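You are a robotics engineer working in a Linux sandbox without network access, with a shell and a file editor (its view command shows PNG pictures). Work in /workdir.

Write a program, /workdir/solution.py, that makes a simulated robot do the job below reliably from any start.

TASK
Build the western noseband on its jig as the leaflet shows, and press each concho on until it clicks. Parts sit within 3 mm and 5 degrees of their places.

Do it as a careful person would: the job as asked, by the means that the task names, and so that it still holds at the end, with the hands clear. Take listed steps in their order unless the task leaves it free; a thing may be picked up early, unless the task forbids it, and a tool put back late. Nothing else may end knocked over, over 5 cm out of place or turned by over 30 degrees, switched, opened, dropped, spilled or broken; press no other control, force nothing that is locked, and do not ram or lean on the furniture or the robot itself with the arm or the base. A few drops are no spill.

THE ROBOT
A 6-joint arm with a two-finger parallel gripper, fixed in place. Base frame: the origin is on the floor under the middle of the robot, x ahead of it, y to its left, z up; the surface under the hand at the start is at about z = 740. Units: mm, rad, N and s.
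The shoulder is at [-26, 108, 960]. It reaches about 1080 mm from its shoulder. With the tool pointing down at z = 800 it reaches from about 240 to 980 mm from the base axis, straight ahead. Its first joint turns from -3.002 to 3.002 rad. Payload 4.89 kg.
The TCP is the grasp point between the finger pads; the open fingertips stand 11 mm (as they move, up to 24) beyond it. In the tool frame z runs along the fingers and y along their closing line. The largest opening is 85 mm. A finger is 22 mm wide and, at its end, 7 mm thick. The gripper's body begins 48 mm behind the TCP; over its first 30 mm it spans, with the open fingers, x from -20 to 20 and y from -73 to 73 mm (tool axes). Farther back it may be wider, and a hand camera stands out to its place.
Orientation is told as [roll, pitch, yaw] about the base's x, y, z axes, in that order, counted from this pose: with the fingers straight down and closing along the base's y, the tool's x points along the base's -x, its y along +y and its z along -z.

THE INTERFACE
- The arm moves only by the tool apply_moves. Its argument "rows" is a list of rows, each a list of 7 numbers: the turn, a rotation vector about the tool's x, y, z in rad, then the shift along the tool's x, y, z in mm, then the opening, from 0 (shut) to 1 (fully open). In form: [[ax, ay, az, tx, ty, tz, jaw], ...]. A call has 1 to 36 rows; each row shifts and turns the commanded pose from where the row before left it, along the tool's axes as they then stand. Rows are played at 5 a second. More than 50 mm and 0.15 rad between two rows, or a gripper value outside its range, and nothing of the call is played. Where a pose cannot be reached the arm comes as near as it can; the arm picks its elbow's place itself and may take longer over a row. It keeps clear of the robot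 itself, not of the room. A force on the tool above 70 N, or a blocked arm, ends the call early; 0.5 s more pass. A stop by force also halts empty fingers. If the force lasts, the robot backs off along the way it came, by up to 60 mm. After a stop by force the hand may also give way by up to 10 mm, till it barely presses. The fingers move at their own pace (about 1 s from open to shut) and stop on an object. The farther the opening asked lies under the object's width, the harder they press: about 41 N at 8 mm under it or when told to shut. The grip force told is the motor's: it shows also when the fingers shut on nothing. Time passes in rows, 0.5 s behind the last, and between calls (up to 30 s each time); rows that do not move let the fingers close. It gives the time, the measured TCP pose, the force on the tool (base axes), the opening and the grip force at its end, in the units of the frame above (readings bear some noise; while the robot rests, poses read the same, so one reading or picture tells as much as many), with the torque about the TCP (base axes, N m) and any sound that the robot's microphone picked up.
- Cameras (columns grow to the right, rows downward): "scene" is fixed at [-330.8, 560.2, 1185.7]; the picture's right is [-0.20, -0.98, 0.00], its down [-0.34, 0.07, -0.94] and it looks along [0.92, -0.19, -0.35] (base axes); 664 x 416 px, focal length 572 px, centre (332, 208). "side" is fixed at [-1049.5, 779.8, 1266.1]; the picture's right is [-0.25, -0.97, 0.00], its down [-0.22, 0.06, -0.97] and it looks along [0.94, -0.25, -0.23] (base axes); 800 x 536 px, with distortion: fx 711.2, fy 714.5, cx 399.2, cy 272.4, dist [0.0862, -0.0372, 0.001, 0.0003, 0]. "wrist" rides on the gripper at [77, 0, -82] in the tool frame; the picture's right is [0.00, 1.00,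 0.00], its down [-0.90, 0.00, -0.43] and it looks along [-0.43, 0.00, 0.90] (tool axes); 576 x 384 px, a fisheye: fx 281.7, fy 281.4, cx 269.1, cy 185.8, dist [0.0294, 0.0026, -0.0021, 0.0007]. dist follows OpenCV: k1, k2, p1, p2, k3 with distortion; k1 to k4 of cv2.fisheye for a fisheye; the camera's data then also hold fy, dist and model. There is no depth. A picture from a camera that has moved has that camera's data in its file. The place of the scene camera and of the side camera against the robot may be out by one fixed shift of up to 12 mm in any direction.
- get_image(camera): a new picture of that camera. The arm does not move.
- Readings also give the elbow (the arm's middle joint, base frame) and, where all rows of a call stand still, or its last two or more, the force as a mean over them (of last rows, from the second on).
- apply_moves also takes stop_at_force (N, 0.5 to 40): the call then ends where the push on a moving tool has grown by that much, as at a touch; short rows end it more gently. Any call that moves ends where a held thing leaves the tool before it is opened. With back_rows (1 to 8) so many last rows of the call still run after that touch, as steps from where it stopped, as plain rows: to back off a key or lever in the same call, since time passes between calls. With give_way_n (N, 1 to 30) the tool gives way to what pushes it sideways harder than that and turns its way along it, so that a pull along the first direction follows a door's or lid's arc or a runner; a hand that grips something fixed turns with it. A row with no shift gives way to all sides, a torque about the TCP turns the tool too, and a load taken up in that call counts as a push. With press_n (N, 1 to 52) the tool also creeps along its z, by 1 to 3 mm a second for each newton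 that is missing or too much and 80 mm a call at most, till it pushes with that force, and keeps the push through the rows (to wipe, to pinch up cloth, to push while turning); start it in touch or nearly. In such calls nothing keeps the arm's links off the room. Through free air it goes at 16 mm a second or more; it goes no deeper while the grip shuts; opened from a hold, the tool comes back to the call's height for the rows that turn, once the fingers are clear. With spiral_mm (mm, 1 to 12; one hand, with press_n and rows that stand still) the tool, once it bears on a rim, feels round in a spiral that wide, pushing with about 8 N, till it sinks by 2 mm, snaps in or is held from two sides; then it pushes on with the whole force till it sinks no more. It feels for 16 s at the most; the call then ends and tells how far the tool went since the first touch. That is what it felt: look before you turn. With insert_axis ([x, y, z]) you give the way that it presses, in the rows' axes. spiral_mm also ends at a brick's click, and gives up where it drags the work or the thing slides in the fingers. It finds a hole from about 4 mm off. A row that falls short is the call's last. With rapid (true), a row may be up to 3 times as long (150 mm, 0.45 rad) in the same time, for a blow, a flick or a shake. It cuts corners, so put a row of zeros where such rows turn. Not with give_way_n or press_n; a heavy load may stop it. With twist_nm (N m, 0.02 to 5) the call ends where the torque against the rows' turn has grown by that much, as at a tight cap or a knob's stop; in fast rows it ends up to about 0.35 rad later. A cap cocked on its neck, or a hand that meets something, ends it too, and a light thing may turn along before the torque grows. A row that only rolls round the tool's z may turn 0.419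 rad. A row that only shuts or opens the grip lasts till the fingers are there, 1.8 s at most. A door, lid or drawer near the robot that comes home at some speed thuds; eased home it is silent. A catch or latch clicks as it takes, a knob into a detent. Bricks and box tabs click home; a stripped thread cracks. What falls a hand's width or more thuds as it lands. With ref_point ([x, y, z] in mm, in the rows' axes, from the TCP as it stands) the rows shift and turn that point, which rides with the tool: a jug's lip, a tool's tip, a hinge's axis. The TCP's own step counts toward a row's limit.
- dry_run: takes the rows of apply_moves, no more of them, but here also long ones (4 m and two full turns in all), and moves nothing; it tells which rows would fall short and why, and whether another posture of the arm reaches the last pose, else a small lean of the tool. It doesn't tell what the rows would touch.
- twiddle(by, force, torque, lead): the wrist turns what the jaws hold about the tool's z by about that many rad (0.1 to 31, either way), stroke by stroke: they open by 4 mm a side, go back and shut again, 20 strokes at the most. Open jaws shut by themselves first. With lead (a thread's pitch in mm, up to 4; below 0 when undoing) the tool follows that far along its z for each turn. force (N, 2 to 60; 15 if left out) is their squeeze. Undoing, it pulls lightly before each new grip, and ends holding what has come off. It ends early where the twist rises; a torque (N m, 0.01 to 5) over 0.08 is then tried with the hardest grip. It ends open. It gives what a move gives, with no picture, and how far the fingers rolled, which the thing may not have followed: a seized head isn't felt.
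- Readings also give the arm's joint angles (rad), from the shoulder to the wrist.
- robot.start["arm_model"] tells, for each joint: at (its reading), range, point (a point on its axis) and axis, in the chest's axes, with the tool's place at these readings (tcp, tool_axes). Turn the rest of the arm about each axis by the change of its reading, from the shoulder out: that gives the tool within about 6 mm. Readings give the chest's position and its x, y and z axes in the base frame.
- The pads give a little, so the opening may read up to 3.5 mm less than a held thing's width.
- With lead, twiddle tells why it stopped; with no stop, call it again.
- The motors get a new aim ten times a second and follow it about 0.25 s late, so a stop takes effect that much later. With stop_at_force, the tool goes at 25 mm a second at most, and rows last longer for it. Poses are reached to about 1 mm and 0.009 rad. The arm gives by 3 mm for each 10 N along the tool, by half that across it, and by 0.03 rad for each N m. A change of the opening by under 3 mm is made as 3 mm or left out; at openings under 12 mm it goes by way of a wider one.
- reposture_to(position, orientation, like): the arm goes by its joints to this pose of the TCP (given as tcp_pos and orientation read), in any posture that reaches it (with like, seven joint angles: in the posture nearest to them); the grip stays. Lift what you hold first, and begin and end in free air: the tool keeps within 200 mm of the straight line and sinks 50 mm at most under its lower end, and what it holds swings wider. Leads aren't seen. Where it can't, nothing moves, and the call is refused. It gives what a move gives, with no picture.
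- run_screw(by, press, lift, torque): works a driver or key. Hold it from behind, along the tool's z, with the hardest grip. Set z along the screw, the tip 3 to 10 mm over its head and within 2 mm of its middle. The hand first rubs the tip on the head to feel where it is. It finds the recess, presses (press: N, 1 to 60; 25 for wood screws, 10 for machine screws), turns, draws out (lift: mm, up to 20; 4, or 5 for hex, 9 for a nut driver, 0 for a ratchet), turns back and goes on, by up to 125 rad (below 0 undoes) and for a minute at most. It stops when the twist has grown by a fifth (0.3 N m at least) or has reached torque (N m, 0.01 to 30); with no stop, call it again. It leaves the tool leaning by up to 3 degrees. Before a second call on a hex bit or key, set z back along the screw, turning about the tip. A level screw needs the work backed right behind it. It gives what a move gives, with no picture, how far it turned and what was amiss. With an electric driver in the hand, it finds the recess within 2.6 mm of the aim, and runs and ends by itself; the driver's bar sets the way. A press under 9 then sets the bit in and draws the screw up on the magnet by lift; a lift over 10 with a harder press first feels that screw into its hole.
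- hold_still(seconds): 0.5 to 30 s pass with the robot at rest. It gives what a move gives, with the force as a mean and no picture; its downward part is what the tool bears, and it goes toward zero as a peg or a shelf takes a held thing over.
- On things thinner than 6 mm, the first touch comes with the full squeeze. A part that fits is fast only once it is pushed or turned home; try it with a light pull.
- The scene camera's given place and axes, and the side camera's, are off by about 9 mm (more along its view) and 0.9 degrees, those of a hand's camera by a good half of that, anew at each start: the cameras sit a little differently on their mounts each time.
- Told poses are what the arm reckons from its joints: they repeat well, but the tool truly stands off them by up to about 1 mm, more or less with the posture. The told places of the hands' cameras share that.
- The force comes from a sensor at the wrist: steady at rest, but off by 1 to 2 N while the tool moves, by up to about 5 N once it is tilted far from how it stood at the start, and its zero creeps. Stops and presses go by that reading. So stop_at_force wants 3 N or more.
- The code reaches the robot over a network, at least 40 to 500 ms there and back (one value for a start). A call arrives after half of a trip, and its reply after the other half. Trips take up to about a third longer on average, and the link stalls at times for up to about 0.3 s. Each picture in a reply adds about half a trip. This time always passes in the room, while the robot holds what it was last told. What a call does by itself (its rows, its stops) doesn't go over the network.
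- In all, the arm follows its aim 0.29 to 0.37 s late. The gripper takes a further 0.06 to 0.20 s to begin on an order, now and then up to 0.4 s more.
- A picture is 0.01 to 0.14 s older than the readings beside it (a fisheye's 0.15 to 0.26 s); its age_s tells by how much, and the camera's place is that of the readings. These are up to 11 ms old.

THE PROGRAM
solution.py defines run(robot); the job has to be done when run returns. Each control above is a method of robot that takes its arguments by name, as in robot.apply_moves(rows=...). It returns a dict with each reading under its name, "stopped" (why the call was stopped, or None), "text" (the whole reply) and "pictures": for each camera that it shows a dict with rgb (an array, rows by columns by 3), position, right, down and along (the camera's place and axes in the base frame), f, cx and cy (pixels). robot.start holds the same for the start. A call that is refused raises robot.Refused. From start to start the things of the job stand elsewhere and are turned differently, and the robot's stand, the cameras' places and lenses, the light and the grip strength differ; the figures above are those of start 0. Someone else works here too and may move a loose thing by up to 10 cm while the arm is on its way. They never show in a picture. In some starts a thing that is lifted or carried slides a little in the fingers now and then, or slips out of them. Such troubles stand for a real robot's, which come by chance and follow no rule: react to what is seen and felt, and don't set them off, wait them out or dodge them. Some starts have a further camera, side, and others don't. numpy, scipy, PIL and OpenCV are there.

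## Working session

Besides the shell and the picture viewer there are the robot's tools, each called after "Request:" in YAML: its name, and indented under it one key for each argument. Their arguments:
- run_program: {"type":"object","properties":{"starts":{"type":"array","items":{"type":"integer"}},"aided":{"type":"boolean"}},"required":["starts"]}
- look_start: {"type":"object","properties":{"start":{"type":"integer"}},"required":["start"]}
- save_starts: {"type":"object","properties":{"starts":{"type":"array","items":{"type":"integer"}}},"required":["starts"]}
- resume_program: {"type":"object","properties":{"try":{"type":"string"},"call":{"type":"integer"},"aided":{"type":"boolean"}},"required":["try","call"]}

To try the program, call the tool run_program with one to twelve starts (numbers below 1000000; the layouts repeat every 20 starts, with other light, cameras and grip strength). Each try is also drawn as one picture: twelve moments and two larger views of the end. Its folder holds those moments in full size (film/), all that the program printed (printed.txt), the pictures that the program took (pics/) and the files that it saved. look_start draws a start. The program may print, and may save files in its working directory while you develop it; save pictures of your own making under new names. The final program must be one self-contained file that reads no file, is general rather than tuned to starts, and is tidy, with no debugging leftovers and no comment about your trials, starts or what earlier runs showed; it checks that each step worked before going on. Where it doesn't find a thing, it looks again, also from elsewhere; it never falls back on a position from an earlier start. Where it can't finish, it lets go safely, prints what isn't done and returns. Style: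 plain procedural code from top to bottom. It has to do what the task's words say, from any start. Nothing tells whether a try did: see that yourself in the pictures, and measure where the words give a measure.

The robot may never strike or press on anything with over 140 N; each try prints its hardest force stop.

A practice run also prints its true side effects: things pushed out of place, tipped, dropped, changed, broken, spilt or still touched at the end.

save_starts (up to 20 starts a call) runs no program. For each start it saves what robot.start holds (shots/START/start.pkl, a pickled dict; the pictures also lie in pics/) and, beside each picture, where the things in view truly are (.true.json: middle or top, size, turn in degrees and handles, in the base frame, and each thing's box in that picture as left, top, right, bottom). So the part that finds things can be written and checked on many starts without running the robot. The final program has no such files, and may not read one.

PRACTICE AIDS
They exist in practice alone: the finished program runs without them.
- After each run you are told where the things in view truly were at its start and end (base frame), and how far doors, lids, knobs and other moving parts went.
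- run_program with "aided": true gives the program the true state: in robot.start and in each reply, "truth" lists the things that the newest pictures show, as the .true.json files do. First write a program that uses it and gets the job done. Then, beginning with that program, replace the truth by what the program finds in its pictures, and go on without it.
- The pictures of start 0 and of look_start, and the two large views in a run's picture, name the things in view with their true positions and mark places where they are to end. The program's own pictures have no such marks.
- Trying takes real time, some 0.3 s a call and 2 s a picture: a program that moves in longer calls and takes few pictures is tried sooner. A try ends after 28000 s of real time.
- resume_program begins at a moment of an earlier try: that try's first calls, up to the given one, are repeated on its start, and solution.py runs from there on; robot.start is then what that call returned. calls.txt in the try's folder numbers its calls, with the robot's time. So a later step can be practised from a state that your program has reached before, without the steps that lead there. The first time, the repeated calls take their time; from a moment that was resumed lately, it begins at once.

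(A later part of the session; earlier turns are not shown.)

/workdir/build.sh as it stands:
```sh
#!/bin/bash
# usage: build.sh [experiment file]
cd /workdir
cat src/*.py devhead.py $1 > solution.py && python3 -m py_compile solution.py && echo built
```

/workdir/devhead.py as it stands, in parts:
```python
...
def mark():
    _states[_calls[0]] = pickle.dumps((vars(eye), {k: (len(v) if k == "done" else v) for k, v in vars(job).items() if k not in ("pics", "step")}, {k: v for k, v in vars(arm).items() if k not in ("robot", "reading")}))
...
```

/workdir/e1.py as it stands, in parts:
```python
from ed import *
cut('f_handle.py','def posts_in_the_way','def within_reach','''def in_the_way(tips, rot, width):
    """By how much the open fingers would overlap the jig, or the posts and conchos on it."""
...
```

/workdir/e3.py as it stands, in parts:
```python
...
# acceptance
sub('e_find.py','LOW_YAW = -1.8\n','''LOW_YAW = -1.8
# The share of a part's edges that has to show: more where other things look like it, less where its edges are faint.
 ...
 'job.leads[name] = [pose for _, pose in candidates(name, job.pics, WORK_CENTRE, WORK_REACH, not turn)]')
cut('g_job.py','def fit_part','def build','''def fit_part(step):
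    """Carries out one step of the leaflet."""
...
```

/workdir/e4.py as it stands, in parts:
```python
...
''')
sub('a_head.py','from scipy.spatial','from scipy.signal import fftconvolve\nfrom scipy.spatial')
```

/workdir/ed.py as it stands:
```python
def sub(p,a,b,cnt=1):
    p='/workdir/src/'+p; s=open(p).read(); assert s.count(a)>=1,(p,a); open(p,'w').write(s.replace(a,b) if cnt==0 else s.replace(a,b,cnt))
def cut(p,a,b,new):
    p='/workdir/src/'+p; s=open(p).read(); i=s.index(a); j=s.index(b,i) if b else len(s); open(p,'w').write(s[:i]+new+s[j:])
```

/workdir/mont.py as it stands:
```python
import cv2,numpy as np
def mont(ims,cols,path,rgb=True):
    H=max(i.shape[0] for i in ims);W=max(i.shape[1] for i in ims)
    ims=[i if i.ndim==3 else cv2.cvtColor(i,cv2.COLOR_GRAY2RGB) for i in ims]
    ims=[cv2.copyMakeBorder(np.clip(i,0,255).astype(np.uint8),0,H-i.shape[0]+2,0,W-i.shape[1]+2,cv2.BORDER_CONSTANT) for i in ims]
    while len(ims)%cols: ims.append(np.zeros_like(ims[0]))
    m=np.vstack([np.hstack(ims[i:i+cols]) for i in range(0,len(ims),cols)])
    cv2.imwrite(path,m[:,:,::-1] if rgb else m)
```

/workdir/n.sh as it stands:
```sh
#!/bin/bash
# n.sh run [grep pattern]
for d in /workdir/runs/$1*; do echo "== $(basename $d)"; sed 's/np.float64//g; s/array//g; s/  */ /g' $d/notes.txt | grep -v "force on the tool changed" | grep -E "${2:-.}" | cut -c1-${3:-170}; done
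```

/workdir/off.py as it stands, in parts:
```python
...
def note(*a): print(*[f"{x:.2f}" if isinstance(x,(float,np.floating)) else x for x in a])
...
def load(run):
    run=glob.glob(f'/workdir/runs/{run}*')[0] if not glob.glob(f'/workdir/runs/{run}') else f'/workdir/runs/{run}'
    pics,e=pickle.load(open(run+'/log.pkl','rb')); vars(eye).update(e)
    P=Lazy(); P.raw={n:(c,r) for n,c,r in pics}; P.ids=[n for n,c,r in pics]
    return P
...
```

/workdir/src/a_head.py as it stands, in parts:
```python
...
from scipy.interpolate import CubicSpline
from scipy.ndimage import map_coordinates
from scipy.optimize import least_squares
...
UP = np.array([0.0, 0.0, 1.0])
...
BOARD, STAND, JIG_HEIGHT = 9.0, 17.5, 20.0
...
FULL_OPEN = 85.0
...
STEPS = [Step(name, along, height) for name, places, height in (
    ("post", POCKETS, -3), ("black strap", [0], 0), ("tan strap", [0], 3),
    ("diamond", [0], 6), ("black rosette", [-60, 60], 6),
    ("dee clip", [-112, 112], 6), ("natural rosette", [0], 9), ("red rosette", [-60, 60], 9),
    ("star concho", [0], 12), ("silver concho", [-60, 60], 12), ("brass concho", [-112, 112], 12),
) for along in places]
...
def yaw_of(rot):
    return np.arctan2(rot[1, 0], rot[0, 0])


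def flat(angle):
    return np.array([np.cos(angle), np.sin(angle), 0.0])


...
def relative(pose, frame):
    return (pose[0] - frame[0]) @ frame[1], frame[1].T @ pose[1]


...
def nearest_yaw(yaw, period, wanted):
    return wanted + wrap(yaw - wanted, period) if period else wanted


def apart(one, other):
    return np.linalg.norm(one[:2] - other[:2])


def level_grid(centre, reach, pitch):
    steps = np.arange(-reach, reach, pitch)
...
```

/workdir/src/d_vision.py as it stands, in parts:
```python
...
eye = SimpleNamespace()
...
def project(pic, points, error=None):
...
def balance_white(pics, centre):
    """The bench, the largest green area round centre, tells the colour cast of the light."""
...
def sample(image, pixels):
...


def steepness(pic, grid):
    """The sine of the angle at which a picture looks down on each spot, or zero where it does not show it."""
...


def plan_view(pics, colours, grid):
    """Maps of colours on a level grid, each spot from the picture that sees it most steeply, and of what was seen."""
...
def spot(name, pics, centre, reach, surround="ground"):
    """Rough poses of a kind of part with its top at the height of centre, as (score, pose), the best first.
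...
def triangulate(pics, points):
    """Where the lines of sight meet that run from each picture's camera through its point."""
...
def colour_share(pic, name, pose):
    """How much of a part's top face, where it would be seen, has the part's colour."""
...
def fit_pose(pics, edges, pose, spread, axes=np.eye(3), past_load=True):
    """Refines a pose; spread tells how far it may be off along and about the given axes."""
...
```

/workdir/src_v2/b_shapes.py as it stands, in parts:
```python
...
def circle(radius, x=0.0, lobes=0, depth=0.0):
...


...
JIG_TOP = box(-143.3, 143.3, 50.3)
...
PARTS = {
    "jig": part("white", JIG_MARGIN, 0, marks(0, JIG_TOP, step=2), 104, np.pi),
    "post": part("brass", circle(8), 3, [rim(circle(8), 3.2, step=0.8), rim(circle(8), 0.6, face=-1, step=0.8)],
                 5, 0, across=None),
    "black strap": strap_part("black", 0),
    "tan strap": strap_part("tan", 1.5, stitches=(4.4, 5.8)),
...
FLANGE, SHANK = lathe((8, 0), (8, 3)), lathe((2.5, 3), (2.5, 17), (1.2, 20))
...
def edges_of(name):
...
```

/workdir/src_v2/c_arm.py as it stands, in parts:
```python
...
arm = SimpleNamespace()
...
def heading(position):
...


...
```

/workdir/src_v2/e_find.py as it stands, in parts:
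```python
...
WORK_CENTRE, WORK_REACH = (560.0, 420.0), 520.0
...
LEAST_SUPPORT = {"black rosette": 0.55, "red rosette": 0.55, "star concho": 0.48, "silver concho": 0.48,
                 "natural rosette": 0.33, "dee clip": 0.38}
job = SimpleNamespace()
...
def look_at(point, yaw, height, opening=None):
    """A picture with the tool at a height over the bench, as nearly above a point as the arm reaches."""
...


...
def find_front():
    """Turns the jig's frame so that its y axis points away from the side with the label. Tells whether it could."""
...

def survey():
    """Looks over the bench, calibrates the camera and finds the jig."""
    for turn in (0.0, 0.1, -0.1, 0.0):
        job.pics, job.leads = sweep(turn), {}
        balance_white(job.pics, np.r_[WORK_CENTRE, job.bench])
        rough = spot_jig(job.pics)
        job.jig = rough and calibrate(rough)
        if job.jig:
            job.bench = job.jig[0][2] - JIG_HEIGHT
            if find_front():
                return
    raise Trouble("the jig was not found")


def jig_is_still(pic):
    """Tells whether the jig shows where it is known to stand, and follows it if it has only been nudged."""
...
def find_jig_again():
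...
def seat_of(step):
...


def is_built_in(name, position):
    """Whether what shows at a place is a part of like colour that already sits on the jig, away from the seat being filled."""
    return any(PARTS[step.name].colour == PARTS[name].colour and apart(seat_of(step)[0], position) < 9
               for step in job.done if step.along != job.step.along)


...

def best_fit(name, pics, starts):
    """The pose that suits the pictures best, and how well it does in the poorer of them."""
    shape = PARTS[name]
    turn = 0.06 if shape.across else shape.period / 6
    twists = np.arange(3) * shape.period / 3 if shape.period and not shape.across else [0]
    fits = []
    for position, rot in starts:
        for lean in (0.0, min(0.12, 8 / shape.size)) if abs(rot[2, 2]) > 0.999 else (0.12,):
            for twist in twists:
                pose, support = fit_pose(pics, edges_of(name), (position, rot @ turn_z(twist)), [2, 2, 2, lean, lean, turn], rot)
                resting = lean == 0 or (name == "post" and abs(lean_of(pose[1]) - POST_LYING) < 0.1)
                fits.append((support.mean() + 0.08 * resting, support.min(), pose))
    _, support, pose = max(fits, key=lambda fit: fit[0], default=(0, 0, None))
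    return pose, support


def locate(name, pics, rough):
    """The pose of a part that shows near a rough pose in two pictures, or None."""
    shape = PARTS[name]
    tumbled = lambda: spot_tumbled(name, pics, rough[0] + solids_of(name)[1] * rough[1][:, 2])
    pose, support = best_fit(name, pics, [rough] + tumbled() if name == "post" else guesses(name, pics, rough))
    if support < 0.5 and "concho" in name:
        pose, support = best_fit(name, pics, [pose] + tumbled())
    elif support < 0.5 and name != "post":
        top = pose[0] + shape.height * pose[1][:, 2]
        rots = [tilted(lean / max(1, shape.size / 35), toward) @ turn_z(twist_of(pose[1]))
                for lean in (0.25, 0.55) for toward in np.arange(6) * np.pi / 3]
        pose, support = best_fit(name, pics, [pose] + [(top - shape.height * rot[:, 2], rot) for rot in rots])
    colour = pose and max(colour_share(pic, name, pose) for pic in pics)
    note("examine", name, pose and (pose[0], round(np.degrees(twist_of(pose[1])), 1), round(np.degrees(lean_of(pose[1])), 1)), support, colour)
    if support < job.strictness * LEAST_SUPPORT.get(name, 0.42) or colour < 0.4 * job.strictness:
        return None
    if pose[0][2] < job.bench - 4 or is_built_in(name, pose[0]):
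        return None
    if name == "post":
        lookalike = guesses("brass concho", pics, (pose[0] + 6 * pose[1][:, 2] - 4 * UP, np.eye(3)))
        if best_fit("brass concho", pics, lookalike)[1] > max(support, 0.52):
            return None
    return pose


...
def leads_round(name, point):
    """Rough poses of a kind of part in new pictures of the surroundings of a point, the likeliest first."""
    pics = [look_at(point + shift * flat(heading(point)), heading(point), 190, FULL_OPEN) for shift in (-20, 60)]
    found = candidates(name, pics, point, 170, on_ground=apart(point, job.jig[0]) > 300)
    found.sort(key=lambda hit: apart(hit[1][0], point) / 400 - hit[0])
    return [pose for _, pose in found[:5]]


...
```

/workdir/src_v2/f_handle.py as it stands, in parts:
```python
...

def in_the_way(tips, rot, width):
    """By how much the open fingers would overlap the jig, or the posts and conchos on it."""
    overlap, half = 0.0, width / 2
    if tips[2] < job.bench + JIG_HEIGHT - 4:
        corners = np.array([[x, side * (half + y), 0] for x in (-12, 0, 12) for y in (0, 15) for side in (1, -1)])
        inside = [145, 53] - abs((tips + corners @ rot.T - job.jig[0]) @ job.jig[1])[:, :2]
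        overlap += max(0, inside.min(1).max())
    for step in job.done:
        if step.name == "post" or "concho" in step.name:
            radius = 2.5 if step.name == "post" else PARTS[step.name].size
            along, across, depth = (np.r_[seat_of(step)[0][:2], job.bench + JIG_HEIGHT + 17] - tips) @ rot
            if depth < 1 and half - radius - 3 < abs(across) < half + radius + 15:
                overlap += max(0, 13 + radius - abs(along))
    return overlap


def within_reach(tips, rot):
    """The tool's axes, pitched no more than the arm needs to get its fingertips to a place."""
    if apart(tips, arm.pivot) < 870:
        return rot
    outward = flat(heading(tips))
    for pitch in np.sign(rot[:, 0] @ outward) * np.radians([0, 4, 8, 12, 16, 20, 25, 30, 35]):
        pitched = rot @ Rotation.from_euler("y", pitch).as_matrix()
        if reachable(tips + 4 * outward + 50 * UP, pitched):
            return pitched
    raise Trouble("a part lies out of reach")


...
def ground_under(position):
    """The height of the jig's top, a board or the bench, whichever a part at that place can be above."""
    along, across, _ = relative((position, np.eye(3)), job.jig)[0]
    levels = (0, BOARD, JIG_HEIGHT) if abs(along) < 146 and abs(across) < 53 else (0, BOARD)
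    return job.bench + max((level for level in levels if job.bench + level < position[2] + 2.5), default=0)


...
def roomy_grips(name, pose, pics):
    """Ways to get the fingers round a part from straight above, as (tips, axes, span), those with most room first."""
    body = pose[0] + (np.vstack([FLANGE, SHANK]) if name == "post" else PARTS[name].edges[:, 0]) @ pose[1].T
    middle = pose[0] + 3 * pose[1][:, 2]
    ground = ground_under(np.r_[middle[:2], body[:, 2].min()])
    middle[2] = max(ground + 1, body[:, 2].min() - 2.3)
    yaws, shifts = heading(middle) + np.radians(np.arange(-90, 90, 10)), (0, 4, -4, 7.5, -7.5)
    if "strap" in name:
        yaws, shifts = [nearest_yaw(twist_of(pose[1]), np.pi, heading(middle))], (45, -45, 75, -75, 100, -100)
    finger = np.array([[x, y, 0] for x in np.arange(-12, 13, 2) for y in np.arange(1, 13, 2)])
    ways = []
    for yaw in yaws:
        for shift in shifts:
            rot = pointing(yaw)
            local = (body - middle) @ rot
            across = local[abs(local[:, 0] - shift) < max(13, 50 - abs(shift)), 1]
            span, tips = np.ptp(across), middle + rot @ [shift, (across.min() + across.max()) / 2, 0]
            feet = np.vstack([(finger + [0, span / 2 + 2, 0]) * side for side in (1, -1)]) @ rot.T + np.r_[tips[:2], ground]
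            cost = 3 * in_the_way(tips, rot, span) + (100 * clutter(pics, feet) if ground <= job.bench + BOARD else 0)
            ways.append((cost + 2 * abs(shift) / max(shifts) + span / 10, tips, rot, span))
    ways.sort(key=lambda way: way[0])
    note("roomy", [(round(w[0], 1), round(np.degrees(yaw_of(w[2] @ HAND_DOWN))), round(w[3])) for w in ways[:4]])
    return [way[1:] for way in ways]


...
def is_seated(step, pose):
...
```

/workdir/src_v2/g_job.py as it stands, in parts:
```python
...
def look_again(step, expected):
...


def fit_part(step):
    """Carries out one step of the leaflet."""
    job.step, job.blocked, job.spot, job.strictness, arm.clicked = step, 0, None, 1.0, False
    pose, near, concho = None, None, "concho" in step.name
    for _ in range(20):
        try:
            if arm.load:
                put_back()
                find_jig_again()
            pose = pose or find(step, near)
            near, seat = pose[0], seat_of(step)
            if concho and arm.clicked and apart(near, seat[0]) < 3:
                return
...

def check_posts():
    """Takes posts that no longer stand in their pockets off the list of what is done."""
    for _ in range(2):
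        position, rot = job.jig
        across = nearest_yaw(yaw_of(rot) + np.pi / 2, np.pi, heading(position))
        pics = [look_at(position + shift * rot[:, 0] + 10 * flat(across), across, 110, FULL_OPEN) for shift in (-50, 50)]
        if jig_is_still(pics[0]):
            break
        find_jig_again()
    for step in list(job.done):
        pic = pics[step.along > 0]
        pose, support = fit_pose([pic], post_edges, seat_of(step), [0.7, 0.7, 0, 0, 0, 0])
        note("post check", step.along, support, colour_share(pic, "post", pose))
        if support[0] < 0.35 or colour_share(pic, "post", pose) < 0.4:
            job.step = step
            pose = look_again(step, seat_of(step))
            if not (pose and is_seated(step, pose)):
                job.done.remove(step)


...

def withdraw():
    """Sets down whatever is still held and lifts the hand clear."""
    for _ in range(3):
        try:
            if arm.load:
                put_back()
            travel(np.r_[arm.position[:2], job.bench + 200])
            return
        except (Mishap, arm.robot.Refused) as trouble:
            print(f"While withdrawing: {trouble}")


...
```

```bash
cd /workdir; cat > e5.py <<'E'
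from ed import *
sub('e_find.py','"natural rosette": 0.33, "dee clip": 0.38}','"dee clip": 0.46, "natural rosette": 0.33}')
sub('e_find.py','def survey():','''def over_jig(points, margin=0.0):
    """Which points lie above or below the jig's top, widened by a margin."""
    return (abs((points - job.jig[0]) @ job.jig[1])[..., :2] < JIG_TOP[2] + margin).all(-1)


def map_free_area():
    """Marks where the hand may come low: away from the bench's ends and from the big things that stand on it."""
    grid = level_grid(np.r_[WORK_CENTRE, job.bench], WORK_REACH + 100, 5.0)
    bench, ground, _ = (plan_view(job.pics, ("bench", "ground"), grid) > 0.5).astype(np.uint8)
    grown = lambda mask, radius: 5 * cv2.distanceTransform((mask == 0).astype(np.uint8), cv2.DIST_L2, 5) <= radius
    shrunk = lambda mask, radius: ~grown(mask == 0, radius)
    hull = lambda cells: cv2.fillConvexPoly(0 * bench, cv2.convexHull(cells.astype(np.int32)), 1) > 0
    cells = np.argwhere(grown(shrunk(bench, 15), 15))[:, ::-1]
    standing = shrunk(hull(cells), 10) & ~shrunk(grown(ground | over_jig(grid, 10), 50), 50)
    inward = shrunk(hull(np.vstack([cells, (arm.pivot - grid[0, 0, :2]) / 5])), 30)
    job.free_area = grid[inward & grown(hull(cells), 10) & ~grown(standing, 15)]


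def survey():''')
sub('e_find.py','''            if find_front():
                return''','''            if find_front():
                map_free_area()
                return''')
cut('e_find.py','def is_built_in','def best_fit','''def is_built_in(name, position, within):
    """Whether what shows at a place is a part of like colour that sits on the jig, away from the seat being filled."""
    return any(PARTS[step.name].colour == PARTS[name].colour and apart(seat_of(step)[0], position) < within
               for step in job.done if step.along != job.step.along)


def candidates(name, pics, centre, reach, on_ground):
    """The loose parts of a kind that seem to show in pictures taken from well above, as (score, rough pose)."""
    shape = PARTS[name]
    centre = np.r_[centre[:2], job.bench + (BOARD if name == "post" else STAND) + shape.height]
    surround = "ground" if on_ground else "other"
    found = spot(name, pics, centre, reach, surround)
    if shape.colour != "wood":
        found += [hit for pic in pics if shape.across is None for hit in spot(name, [pic], centre, reach, surround)]
        found += [] if on_ground else spot(name, pics, centre + 8 * UP, reach, "anything")
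    kept = []
    for score, pose in sorted(found, key=lambda hit: -hit[0]):
        is_free = np.linalg.norm((job.free_area - pose[0])[:, :2], axis=1).min() < 5
        is_new = all(apart(pose[0], other[0]) > shape.size + 8 for _, other in kept)
        if is_free and is_new and not is_built_in(name, pose[0], 9 if job.strictness == 1 else 0):
            kept.append((score, pose))
    note("candidates", name, [(round(float(s), 2), *p[0][:2].astype(int).tolist()) for s, p in kept[:9]])
    return [hit for hit in kept[:9] if hit[0] > 0.45 * kept[0][0]]


def guesses(name, pics, rough, surround="other"):
    """Poses from which to start fitting a part that should lie level near a rough pose."""
    shape = PARTS[name]
    poses, top = [rough], rough[0] + shape.height * UP
    for _ in range(2):
        hits = [hit for pic in pics for hit in spot(name, [pic], top, 22, surround)[:1]]
        if len(hits) < len(pics):
            break
        top = triangulate(pics, [pose[0] + shape.height * UP for _, pose in hits])
        poses[1:] = [(top - shape.height * UP, max(hits, key=lambda hit: hit[0])[1][1] if shape.across else rough[1])]
    return poses


''')
sub('e_find.py','''    if support < 0.5 and "concho" in name:''','''    if support < 0.5 and name != "post":
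        pose, support = best_fit(name, pics, guesses(name, pics, pose, "anything") + guesses(name, pics, rough, "anything"))
    if support < 0.5 and "concho" in name:''')
sub('e_find.py','''    if pose[0][2] < job.bench - 4 or is_built_in(name, pose[0]):
        return None''','''    floor = job.bench + (JIG_HEIGHT - 3) * over_jig(pose[0], -3)
    if pose[0][2] < floor - 3 or is_built_in(name, pose[0], 5):
        return None''')
sub('e_find.py','apart(hit[1][0], point) / 400 - hit[0]','apart(hit[1][0], point) / 250 - hit[0]')
sub('e_find.py','on_ground=apart(point, job.jig[0]) > 300)','on_ground=not over_jig(point, 170))')
# ---- clearance
cut('f_handle.py','def in_the_way','def within_reach','''def body_of(name, pose):
    """Points on the edges of a part at a pose."""
    return pose[0] + (np.vstack([FLANGE, SHANK]) if name == "post" else PARTS[name].edges[:, 0]) @ pose[1].T


def in_the_way(tips, rot, width):
    """How many points of the jig, and of what is built on it, the open fingers would meet."""
    points = np.vstack([body_of("jig", job.jig)] + [body_of(step.name, seat_of(step)) for step in job.done])
    along, across, depth = ((points - tips) @ rot).T
    return np.sum((abs(along) < 13) & (abs(abs(across) - width / 2 - 7) < 9) & (depth < -3.8))


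''')
sub('f_handle.py','''    along, across, _ = relative((position, np.eye(3)), job.jig)[0]
    levels = (0, BOARD, JIG_HEIGHT) if abs(along) < 146 and abs(across) < 53 else (0, BOARD)''','''    levels = (0, BOARD, JIG_HEIGHT) if over_jig(position, 3) else (0, BOARD)''')
sub('f_handle.py','''    body = pose[0] + (np.vstack([FLANGE, SHANK]) if name == "post" else PARTS[name].edges[:, 0]) @ pose[1].T
    middle = pose[0] + 3 * pose[1][:, 2]''','''    body, middle = body_of(name, pose), pose[0] + 3 * pose[1][:, 2]''')
sub('f_handle.py','cost = 3 * in_the_way(tips, rot, span) +','cost = in_the_way(tips, rot, span) +')
# ---- layer check
sub('g_job.py','''def fit_part(step):
    """Carries out one step of the leaflet."""
    job.step, job.blocked, job.spot, job.strictness, arm.clicked = step, 0, None, 1.0, False
    pose, near, concho = None, None, "concho" in step.name
''','''def fit_part(step, again=False):
    """Carries out one step of the leaflet; again, if its part has been on its seat before."""
    job.step, job.blocked, job.spot, job.strictness, arm.clicked = step, 0, None, 1.0, False
    pose, near = (look_again(step, seat_of(step)), seat_of(step)[0]) if again else (None, None)
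    concho = "concho" in step.name
''')
cut('g_job.py','def check_posts','def withdraw','''def doubtful_parts():
    """Looks over the jig. Returns the steps whose parts lie uppermost but do not plainly show on their seats."""
    for _ in range(2):
        position, rot = job.jig
        across = nearest_yaw(yaw_of(rot) + np.pi / 2, np.pi, heading(position))
        pics = [look_at(position + shift * rot[:, 0] + 10 * flat(across), across, 100, FULL_OPEN) for shift in (-75, 0, 75)]
        if jig_is_still(pics[1]):
            break
        find_jig_again()
    doubtful = []
    for step in {step.along: step for step in sorted(job.done, key=STEPS.index)}.values():
        pic, turn = pics[1 + np.sign(step.along)], 0.08 if PARTS[step.name].period else 0
        pose, support = fit_pose([pic], edges_of(step.name), seat_of(step), [0.7, 0.7, 0.7, 0, 0, turn])
        note("check", step.name, support, colour_share(pic, step.name, pose))
        if support[0] < 0.35 or colour_share(pic, step.name, pose) < 0.4 or not is_seated(step, pose):
            doubtful.append(step)
    return doubtful


def check_layer():
    """Fits again what has moved since it was placed, before the next layer covers it."""
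    for _ in range(2):
        doubtful = doubtful_parts()
        if not doubtful:
            return
        job.done = [step for step in job.done if step not in doubtful]
        for step in doubtful:
            note("----", step)
            fit_part(step, again=True)
            job.done.append(step)


def build():
    for step in STEPS:
        if step.name in ("black strap", "natural rosette", "star concho"):
            check_layer()
        note("----", step); mark()
        fit_part(step)
        job.done.append(step)


''')
E
python3 e5.py; ./build.sh xdrop.py; cat > t32.py <<'E'
from off import *
import re,json
ims=[]
for run in sys.argv[1:]:
    P=load(run); job.pics=[P[i] for i in P.ids[:8]]
    st=pickle.load(open(glob.glob(f'runs/{run}*')[0]+'/states.pkl','rb')); e,j,a=pickle.loads(st[min(st)])
    job.jig,job.bench=j['jig'],j['bench']; arm.pivot=a['pivot']
    t=time.time(); map_free_area(); t=time.time()-t
    grid=level_grid(np.r_[WORK_CENTRE,job.bench],620,3.1)
    best=np.zeros(grid.shape[:2]); im=np.zeros((*grid.shape[:2],3),np.uint8)
    for p in job.pics:
        s=steepness(p,grid); m=s>np.maximum(best,.45); im[m]=sample(p.raw,project(p,grid))[m]; best=np.maximum(best,s)
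    m=np.zeros(grid.shape[:2],np.uint8)
    for x,y in ((job.free_area-grid[0,0])[:,:2]/3.1).round().astype(int): cv2.circle(m,(x,y),1,1,-1)
    m=cv2.morphologyEx(m,cv2.MORPH_CLOSE,np.ones((3,3)))
    cv2.drawContours(im,cv2.findContours(m,cv2.RETR_LIST,cv2.CHAIN_APPROX_NONE)[0],-1,(255,0,255),1)
    ims.append(im[::-1].copy())
mont(ims,3,'v/a.png')
E
python3 t32.py 029_start87 029_start84 029_start88 029_start90 028_start83 028_start86
```

```text
built
```

View /workdir/v/a.png

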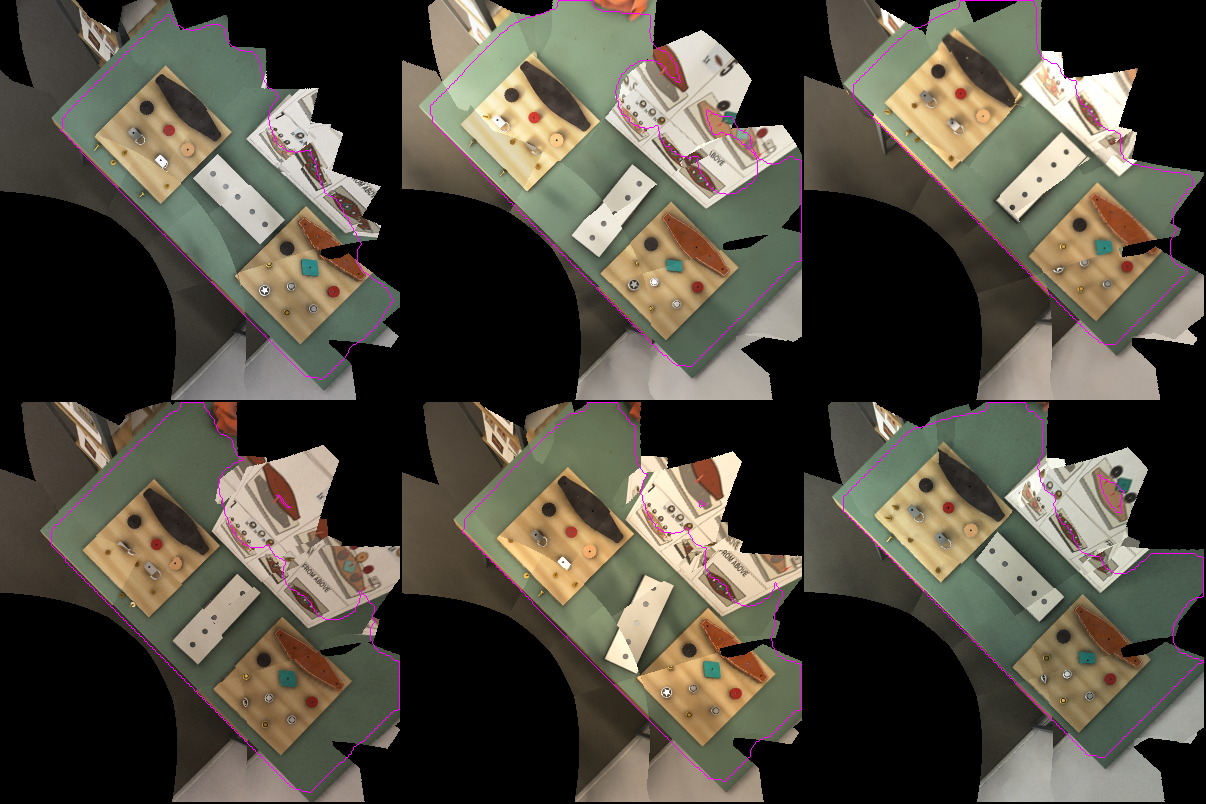

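```bash
cd /workdir; cat > e6.py <<'E'
from ed import *
cut('e_find.py','def map_free_area','def survey','''def map_free_area():
    """Marks where the hand may come low: over the bench, away from its ends and from the propped-up leaflet."""
    grid = level_grid(np.r_[WORK_CENTRE, job.bench], WORK_REACH + 100, 5.0)
    bench, white, _ = plan_view(job.pics, ("bench", "white"), grid)
    distance_to = lambda mask: 5 * cv2.distanceTransform(np.uint8(~mask), cv2.DIST_L2, 5)
    hull = lambda cells: cv2.fillConvexPoly(0 * bench, cv2.convexHull(np.int32(cells)[:, ::-1]), 1) > 0
    green = np.argwhere(cv2.blur(bench, (7, 7)) > 0.8)
    with_robot = hull(np.vstack([green, (arm.pivot - grid[0, 0, :2])[::-1] / 5]))
    patches = label(cv2.blur(white * hull(green) * ~over_jig(grid, 15), (11, 11)) > 0.3)[0]
    leaflet = np.argwhere(patches == 1 + np.bincount(patches.ravel(), minlength=2)[1:].argmax())
    free = (distance_to(hull(green)) < 20) & (distance_to(~with_robot) > 25)
    job.free_area = grid[over_jig(grid, 5) | (free & (distance_to(hull(leaflet)) > 10) if len(leaflet) else free)]


''')
sub('a_head.py','import map_coordinates','import label, map_coordinates')
E
python3 e6.py; python3 t32.py 029_start87 029_start84 029_start88 029_start90 028_start83 028_start86
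```

```text
(no output)
```

View /workdir/v/a.png

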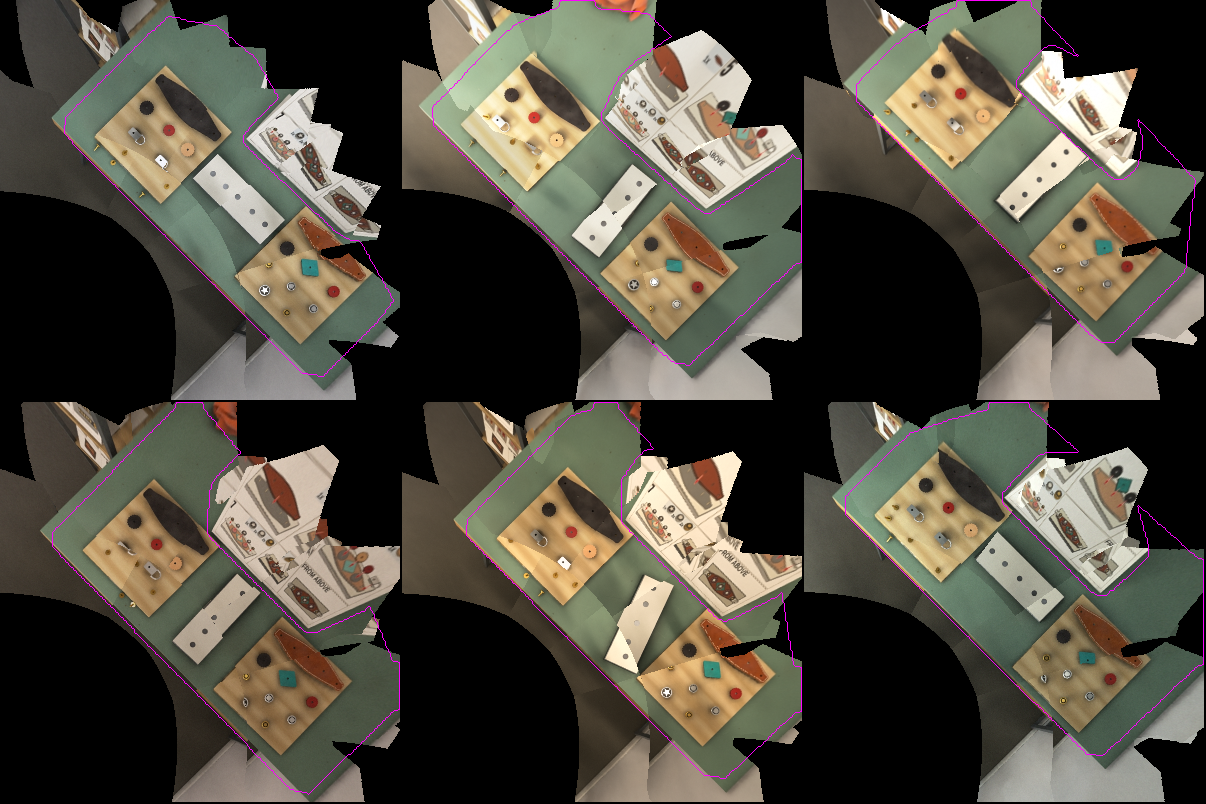

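```bash
cd /workdir; cat > t33.py <<'E'
from off import *
import json
done=set()
for d in sorted(glob.glob('runs/0*'))[::-1]:
    s=int(d.split('start')[1])
    if s%20 in done: continue
    try:
        P=load(d[5:]); st=pickle.load(open(d+'/states.pkl','rb')); e,j,a=pickle.loads(st[min(st)])
        if P.ids[0]!=2: continue
    except Exception as ex: continue
    job.pics=[P[i] for i in P.ids[:8]]; job.jig,job.bench=j['jig'],j['bench']; arm.pivot=a['pivot']
    if eye.cast is None: continue
    balance_white(job.pics,np.r_[WORK_CENTRE,740]); map_free_area(); done.add(s%20)
    grid=level_grid(np.r_[WORK_CENTRE,job.bench],620,5.0); m=np.zeros(grid.shape[:2],np.uint8)
    ij=((job.free_area-grid[0,0])[:,:2]/5).round().astype(int); m[ij[:,1],ij[:,0]]=1
    D=5*cv2.distanceTransform(m,cv2.DIST_L2,5); T={}
    for f in glob.glob(f'shots/{s%20}/pics/*.true.json'):
        t=json.load(open(f)); t=t if isinstance(t,list) else t.get('things',t)
        for x in t:
            p=np.array(x.get('middle') or x.get('top'))
            if 'jig' not in x['name']: T[(x['name'],*p[:2].round())]=D[int((p[1]-grid[0,0,1])/5+.5),int((p[0]-grid[0,0,0])/5+.5)]
    print(s%20,d[5:],len(T),[(k[0][:9],int(v)) for k,v in sorted(T.items(),key=lambda kv:kv[1]) if 'post' in k[0]][:1],[(k[0][:9],int(v)) for k,v in sorted(T.items(),key=lambda kv:kv[1]) if 'post' not in k[0]][:2])
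E
python3 t33.py
```

```text
Traceback (most recent call last):
  File "/workdir/t33.py", line 21, in <module>
    if 'jig' not in x['name']: T[(x['name'],*p[:2].round())]=D[int((p[1]-grid[0,0,1])/5+.5),int((p[0]-grid[0,0,0])/5+.5)]
                                                                    ~^^^
IndexError: too many indices for array: array is 0-dimensional, but 1 were indexed
```

```bash
cd /workdir; head -c 400 shots/0/pics/000_scene.true.json; echo; cat truth.py | head -20
```

```text
{"time_s": 0.0, "things": [{"name": "noseband jig", "centre": [621.0, 322.0, 750.0], "size": [290.0, 104.0, 20.0], "yaw": 21.0, "tilt": 0, "foot_top_z": [740.0, 760.0], "box": [301, 203, 436, 275]}, {"name": "rivet post", "centre": [294.0, 460.0, 750.0], "size": [16.0, 16.0, 20.0], "yaw": -148.0, "tilt": 0, "foot_top_z": [740.0, 760.0], "box": [320, 335, 332, 352]}, {"name": "rivet post", "centre"
import json,pickle,glob,numpy as np
def things(s):
    out={}
    for c in ['scene','wrist','side']:
        try: d=json.load(open(f'/workdir/shots/{s}/pics/000_{c}.true.json'))
        except: continue
        for t in d['things']:
            out[(t['name'],tuple(t['centre']))]=t
    return list(out.values())
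```

```bash
cd /workdir; sed -i "s/x.get('middle') or x.get('top')/x['centre']/" t33.py; python3 t33.py
```

```text
10 029_start90 15 [('rivet pos', 48)] [('tan stitc', 85), ('black bac', 100)]
8 029_start88 15 [('rivet pos', 42)] [('black bac', 116), ('red roset', 139)]
7 029_start87 15 [('rivet pos', 38)] [('tan stitc', 61), ('black ros', 144)]
4 029_start84 15 [('rivet pos', 42)] [('tan stitc', 111), ('natural r', 156)]
6 028_start86 15 [('rivet pos', 38)] [('black bac', 106), ('tan stitc', 135)]
3 028_start83 15 [('rivet pos', 35)] [('tan stitc', 95), ('black bac', 100)]
9 024_start89 15 [('rivet pos', 62)] [('black bac', 100), ('natural r', 137)]
2 024_start82 15 [('rivet pos', 42)] [('tan stitc', 113), ('black bac', 117)]
1 024_start81 15 [('rivet pos', 42)] [('tan stitc', 125), ('black ros', 141)]
19 023_start79 15 [('rivet pos', 52)] [('tan stitc', 59), ('turquoise', 143)]
18 023_start78 15 [('rivet pos', 35)] [('tan stitc', 101), ('black bac', 125)]
17 023_start77 15 [('rivet pos', 52)] [('black bac', 87), ('red roset', 146)]
14 023_start74 15 [('rivet pos', 48)] [('black bac', 120), ('tan stitc', 143)]
15 021_start75 15 [('rivet pos', 45)] [('tan stitc', 61), ('black ros', 143)]
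13 021_start73 15 [('rivet pos', 45)] [('tan stitc', 110), ('black bac', 130)]
12 021_start72 15 [('rivet pos', 42)] [('black bac', 133), ('natural r', 144)]
11 020_start71 15 [('rivet pos', 42)] [('black bac', 125), ('tan stitc', 127)]
5 020_start65 15 [('rivet pos', 42)] [('black bac', 100), ('dee clip', 153)]
16 016_start56 15 [('rivet pos', 38)] [('tan stitc', 98), ('dee clip', 153)]
0 014_start0 15 [('rivet pos', 48)] [('black bac', 105), ('tan stitc', 135)]
```

```bash
cd /workdir; ./build.sh xdrop.py
```

```text
built
```

Request:
run_program:
  starts: [87,91,92,93]

```text
start 87: the program ran to its end; ended at 1219 s after 582 calls; force stops 0; side effects: none; picture: runs/030_start87/film.png
truly, at the start (base frame, mm): noseband jig middle [675.0, 421.0, 750.0], turned -45.0 degrees; rivet post middle [376.0, 433.0, 745.0], turned -46.0 degrees; rivet post middle [288.0, 535.0, 750.0], turned 57.0 degrees; rivet post middle [451.0, 458.0, 759.0], turned 45.0 degrees; rivet post middle [236.0, 578.0, 745.0], turned 78.0 degrees; rivet post middle [320.0, 561.0, 759.0], turned -176.0 degrees; black backing strap middle [518.0, 695.0, 760.0], turned -45.0 degrees; tan stitched strap middle [950.0, 264.0, 760.0], turned -45.0 degrees; turquoise diamond middle [889.0, 203.0, 759.0], turned -45.0 degrees; black rosette middle [392.0, 699.0, 759.0], turned -45.0 degrees; black rosette middle [820.0, 272.0, 759.0], turned -45.0 degrees; red rosette middle [458.0, 634.0, 759.0], turned -45.0 degrees; red rosette middle [958.0, 134.0, 759.0], turned -45.0 degrees; natural rosette middle [523.0, 569.0, 759.0], turned -45.0 degrees; dee clip middle [366.0, 616.0, 761.0], turned -45.0 degrees; dee clip middle [443.0, 538.0, 761.0], turned -45.0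 degrees
truly, at the end (base frame, mm): noseband jig middle [676.0, 421.0, 750.0], turned -45.0 degrees; rivet post middle [718.0, 379.0, 767.0], turned 92.0 degrees; rivet post middle [633.0, 463.0, 767.0], turned 29.0 degrees; rivet post middle [755.0, 342.0, 767.0], turned 21.0 degrees; rivet post middle [597.0, 500.0, 767.0], turned 108.0 degrees; rivet post middle [676.0, 421.0, 767.0], turned 153.0 degrees; black backing strap middle [605.0, 364.0, 742.0], turned -45.0 degrees; tan stitched strap middle [950.0, 264.0, 760.0], turned -45.0 degrees; turquoise diamond middle [889.0, 203.0, 759.0], turned -45.0 degrees; black rosette middle [392.0, 699.0, 759.0], turned -45.0 degrees; black rosette middle [820.0, 272.0, 759.0], turned -45.0 degrees; red rosette middle [458.0, 634.0, 759.0], turned -45.0 degrees; red rosette middle [958.0, 134.0, 759.0], turned -45.0 degrees; natural rosette middle [523.0, 569.0, 759.0], turned -45.0 degrees; dee clip middle [366.0, 616.0, 761.0], turned -45.0 degrees; dee clip middle [443.0, 538.0, 761.0], turned -45.0 degrees
Stopped: the black strap could not be fitted. Not done: black strap, tan strap, diamond, black rosette, black rosette, dee clip, dee clip, natural rosette, red rosette, red rosette, star concho, silver concho, silver concho, brass concho, brass concho

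start 91: the program ran to its end; ended at 1207 s after 612 calls; force stops 0; side effects: none; picture: runs/030_start91/film.png
truly, at the start (base frame, mm): noseband jig middle [605.0, 350.0, 750.0], turned -45.0 degrees; rivet post middle [212.0, 467.0, 750.0], turned -65.0 degrees; rivet post middle [257.0, 427.0, 752.0], turned -115.0 degrees; rivet post middle [312.0, 473.0, 759.0], turned -9.0 degrees; rivet post middle [191.0, 515.0, 759.0], turned 115.0 degrees; rivet post middle [290.0, 396.0, 750.0], turned -171.0 degrees; black backing strap middle [448.0, 624.0, 760.0], turned -45.0 degrees; tan stitched strap middle [870.0, 164.0, 760.0], turned -45.0 degrees; turquoise diamond middle [809.0, 103.0, 759.0], turned -45.0 degrees; black rosette middle [322.0, 629.0, 759.0], turned -45.0 degrees; black rosette middle [740.0, 173.0, 759.0], turned -45.0 degrees; red rosette middle [387.0, 564.0, 759.0], turned -45.0 degrees; red rosette middle [878.0, 34.0, 759.0], turned -45.0 degrees; natural rosette middle [452.0, 499.0, 759.0], turned -45.0 degrees; dee clip middle [295.0, 545.0, 761.0], turned -45.0 degrees; dee clip middle [373.0, 467.0, 761.0], turned -45.0 degrees
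truly, at the end (base frame, mm): noseband jig middle [610.0, 348.0, 750.0], turned -45.0 degrees; rivet post middle [568.0, 390.0, 767.0], turned -60.0 degrees; rivet post middle [610.0, 348.0, 767.0], turned 123.0 degrees; rivet post middle [652.0, 305.0, 767.0], turned -54.0 degrees; rivet post middle [532.0, 427.0, 767.0], turned 78.0 degrees; rivet post middle [689.0, 268.0, 767.0], turned 146.0 degrees; black backing strap middle [609.0, 348.0, 762.0], turned -45.0 degrees; tan stitched strap middle [611.0, 348.0, 765.0], turned -45.0 degrees; turquoise diamond middle [610.0, 347.0, 768.0], turned 134.0 degrees; black rosette middle [504.0, 453.0, 756.0], turned -142.0 degrees; black rosette middle [568.0, 390.0, 768.0], turned -84.0 degrees; red rosette middle [387.0, 564.0, 759.0], turned -45.0 degrees; red rosette middle [878.0, 34.0, 759.0], turned -45.0 degrees; natural rosette middle [448.0, 492.0, 759.0], turned -46.0 degrees; dee clip middle [295.0, 545.0, 761.0], turned -45.0 degrees; dee clip middle [373.0, 467.0, 761.0], turned -45.0 degrees
post: the jig was moved
Stopped: no black rosette was found. Not done: black rosette, dee clip, dee clip, natural rosette, red rosette, red rosette, star concho, silver concho, silver concho, brass concho, brass concho

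start 92: the program ran to its end; ended at 2705 s after 1175 calls; force stops 0; side effects: none; picture: runs/030_start92/film.png
truly, at the start (base frame, mm): noseband jig middle [553.0, 499.0, 750.0], turned -125.0 degrees; rivet post middle [139.0, 673.0, 745.0], turned -49.0 degrees; rivet post middle [219.0, 638.0, 759.0], turned 51.0 degrees; rivet post middle [373.0, 588.0, 759.0], turned -161.0 degrees; rivet post middle [218.0, 709.0, 759.0], turned -53.0 degrees; rivet post middle [234.0, 580.0, 745.0], turned -165.0 degrees; black backing strap middle [412.0, 801.0, 760.0], turned -45.0 degrees; tan stitched strap middle [841.0, 337.0, 760.0], turned -47.0 degrees; turquoise diamond middle [777.0, 279.0, 759.0], turned -47.0 degrees; black rosette middle [286.0, 805.0, 759.0], turned -45.0 degrees; black rosette middle [711.0, 351.0, 759.0], turned -47.0 degrees; red rosette middle [351.0, 740.0, 759.0], turned -45.0 degrees; red rosette middle [844.0, 207.0, 759.0], turned -47.0 degrees; natural rosette middle [416.0, 675.0, 759.0], turned -45.0 degrees; dee clip middle [260.0, 722.0, 761.0], turned -45.0 degrees; dee clip middle [337.0, 644.0, 761.0], turned -45.0 degrees
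truly, at the end (base frame, mm): noseband jig middle [553.0, 499.0, 750.0], turned -125.0 degrees; rivet post middle [617.0, 591.0, 767.0], turned -114.0 degrees; rivet post middle [553.0, 500.0, 767.0], turned 14.0 degrees; rivet post middle [489.0, 408.0, 767.0], turned 179.0 degrees; rivet post middle [588.0, 548.0, 767.0], turned -85.0 degrees; rivet post middle [519.0, 450.0, 767.0], turned -46.0 degrees; black backing strap middle [553.0, 500.0, 762.0], turned -125.0 degrees; tan stitched strap middle [554.0, 499.0, 765.0], turned -125.0 degrees; turquoise diamond middle [554.0, 499.0, 768.0], turned -125.0 degrees; black rosette middle [587.0, 549.0, 768.0], turned -45.0 degrees; black rosette middle [519.0, 450.0, 768.0], turned -164.0 degrees; red rosette middle [587.0, 548.0, 771.0], turned -44.0 degrees; red rosette middle [519.0, 450.0, 771.0], turned -25.0 degrees; natural rosette middle [553.0, 499.0, 771.0], turned 76.0 degrees; dee clip middle [625.0, 603.0, 770.0], turned 55.0 degrees; dee clip middle [481.0, 395.0, 770.0], turned -125.0 degrees
Stopped: no silver concho was found. Not done: silver concho, brass concho, brass concho

start 93: the program ran to its end; ended at 2438 s after 1172 calls; force stops 0; side effects: none; picture: runs/030_start93/film.png
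truly, at the start (base frame, mm): noseband jig middle [543.0, 371.0, 750.0], turned -133.0 degrees; rivet post middle [161.0, 617.0, 759.0], turned 104.0 degrees; rivet post middle [233.0, 477.0, 759.0], turned -115.0 degrees; rivet post middle [166.0, 509.0, 745.0], turned 124.0 degrees; rivet post middle [141.0, 539.0, 750.0], turned -178.0 degrees; rivet post middle [194.0, 578.0, 759.0], turned -91.0 degrees; black backing strap middle [377.0, 695.0, 760.0], turned -45.0 degrees; tan stitched strap middle [778.0, 258.0, 760.0], turned -47.0 degrees; turquoise diamond middle [715.0, 199.0, 759.0], turned -47.0 degrees; black rosette middle [251.0, 699.0, 759.0], turned -45.0 degrees; black rosette middle [648.0, 270.0, 759.0], turned -47.0 degrees; red rosette middle [316.0, 634.0, 759.0], turned -45.0 degrees; red rosette middle [782.0, 127.0, 759.0], turned -47.0 degrees; natural rosette middle [381.0, 569.0, 759.0], turned -45.0 degrees; dee clip middle [224.0, 616.0, 761.0], turned -45.0 degrees; dee clip middle [302.0, 538.0, 761.0], turned -45.0 degrees
truly, at the end (base frame, mm): noseband jig middle [543.0, 371.0, 750.0], turned -133.0 degrees; rivet post middle [620.0, 453.0, 767.0], turned 65.0 degrees; rivet post middle [503.0, 327.0, 767.0], turned 104.0 degrees; rivet post middle [544.0, 371.0, 767.0], turned 2.0 degrees; rivet post middle [584.0, 415.0, 767.0], turned 140.0 degrees; rivet post middle [467.0, 289.0, 767.0], turned -59.0 degrees; black backing strap middle [544.0, 372.0, 762.0], turned -133.0 degrees; tan stitched strap middle [544.0, 371.0, 765.0], turned -133.0 degrees; turquoise diamond middle [544.0, 372.0, 768.0], turned -133.0 degrees; black rosette middle [503.0, 327.0, 768.0], turned -51.0 degrees; black rosette middle [584.0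, 415.0, 768.0], turned 26.0 degrees; red rosette middle [585.0, 415.0, 771.0], turned -71.0 degrees; red rosette middle [503.0, 327.0, 771.0], turned -11.0 degrees; natural rosette middle [544.0, 370.0, 771.0], turned -133.0 degrees; dee clip middle [457.0, 277.0, 770.0], turned -132.0 degrees; dee clip middle [631.0, 464.0, 770.0], turned 47.0 degrees
silver concho: the part slipped out of the fingers
Stopped: no silver concho was found. Not done: silver concho, brass concho, brass concho
```

```bash
cd /workdir; python3 steps.py 030 | awk '$1=="==" || NF>13'; ./n.sh 030 "check " 100 | awk '$1=="=="{print;next}{s=$(NF-1); gsub(/[][]/,"",s); printf "%s/%s ", s,$NF} END{print ""}'
```

```text
== 030_start87
145 post 83 : z8L110 g UP z-0 g DROP@0,-47 z10L111 g UP z-0 g z17
255 black strap 325 : z19 g DROP@-12,-60 z16L23 g !missed z14L18 g !missed z12L15 !in z11L15 g !missed z1 !in z0 g !missed z1 !in z1 !in z1 !in z1 !in z1 !in z1 !in z1 !in z1 !in z1 !in z1 !in z1 !in z1 !in z1 !in
== 030_start91
70 post 93 : z-0 g DROP@-94,-18 z0 g !moved J z0 g z19L14 g z17
444 black rosette 167 : x x x x x x x x x x x x x x x z27 x x x x x x x z27 x x x x
== 030_start92
32 post 134 : z8L110 g UP z9 g DROP@-117,1 z9L109 !in z8L107 !in z9L108 g UP z18L110 g UP z9 g z17
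421 black rosette 149 : x x x x x x z11L33 g !missed z8L25 g !missed z9L26 g UP z9 g DROP@60,0 z27 g z26
639 natural rosette 133 : x x x x x x x x x x x x x x z18 g DROP@0,0 z36L20 g z30
906 silver concho 268 : z17 g DROP@69,42 z7L180 !in z7L180 g UP x x x x x x x x x x x x x x x x x x x x x x z33 x x x z33 x z5L88 z33 x x x x x x x
== 030_start93
160 post 72 : x z9 g DROP@53,1 z29L110 g UP z9 g z17
232 post 121 : z15L33 x x z16L32 z9 !in z9 !in z9 g UP z9 g z17
738 star concho 106 : z17 g DROP@13,17 z-0 !in z0 !in z0 g UP z9 g z34 z33
844 silver concho 152 : z17 g DROP@-60,0 x x x x x z17 g !slipped z16L17 g !missed z14L18 g !missed z10 g UP z10 g z35 z33
996 silver concho 175 : x x x x x x x x x x x x z34 x x x x x x z10L86 x z33 x x x x x x x x
== 030_start87
0.73/1.00 0.72/0.99 0.72/1.00 0.74/0.99 0.67/1.00 == 030_start91
0.65/1.00 0.59/1.00 0.62/0.99 0.59/1.00 0.57/0.98 == 030_start92
0.71/1.00 0.6/1.00 0.65/0.99 0.67/0.99 0.67/1.00 0.66/0.74 0.84/1.00 0.74/1.00 0.83/1.00 0.66/0.78 0.67/0.72 0.81/1.00 0.88/1.00 0.78/1.00 0.68/0.77 == 030_start93
0.64/1.00 0.56/0.99 0.62/0.99 0.66/0.99 0.52/0.99 0.65/0.72 0.81/1.00 0.75/1.00 0.78/1.00 0.65/0.76 0.6/0.72 0.77/1.00 0.85/1.00 0.77/1.00 0.68/0.75 
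```

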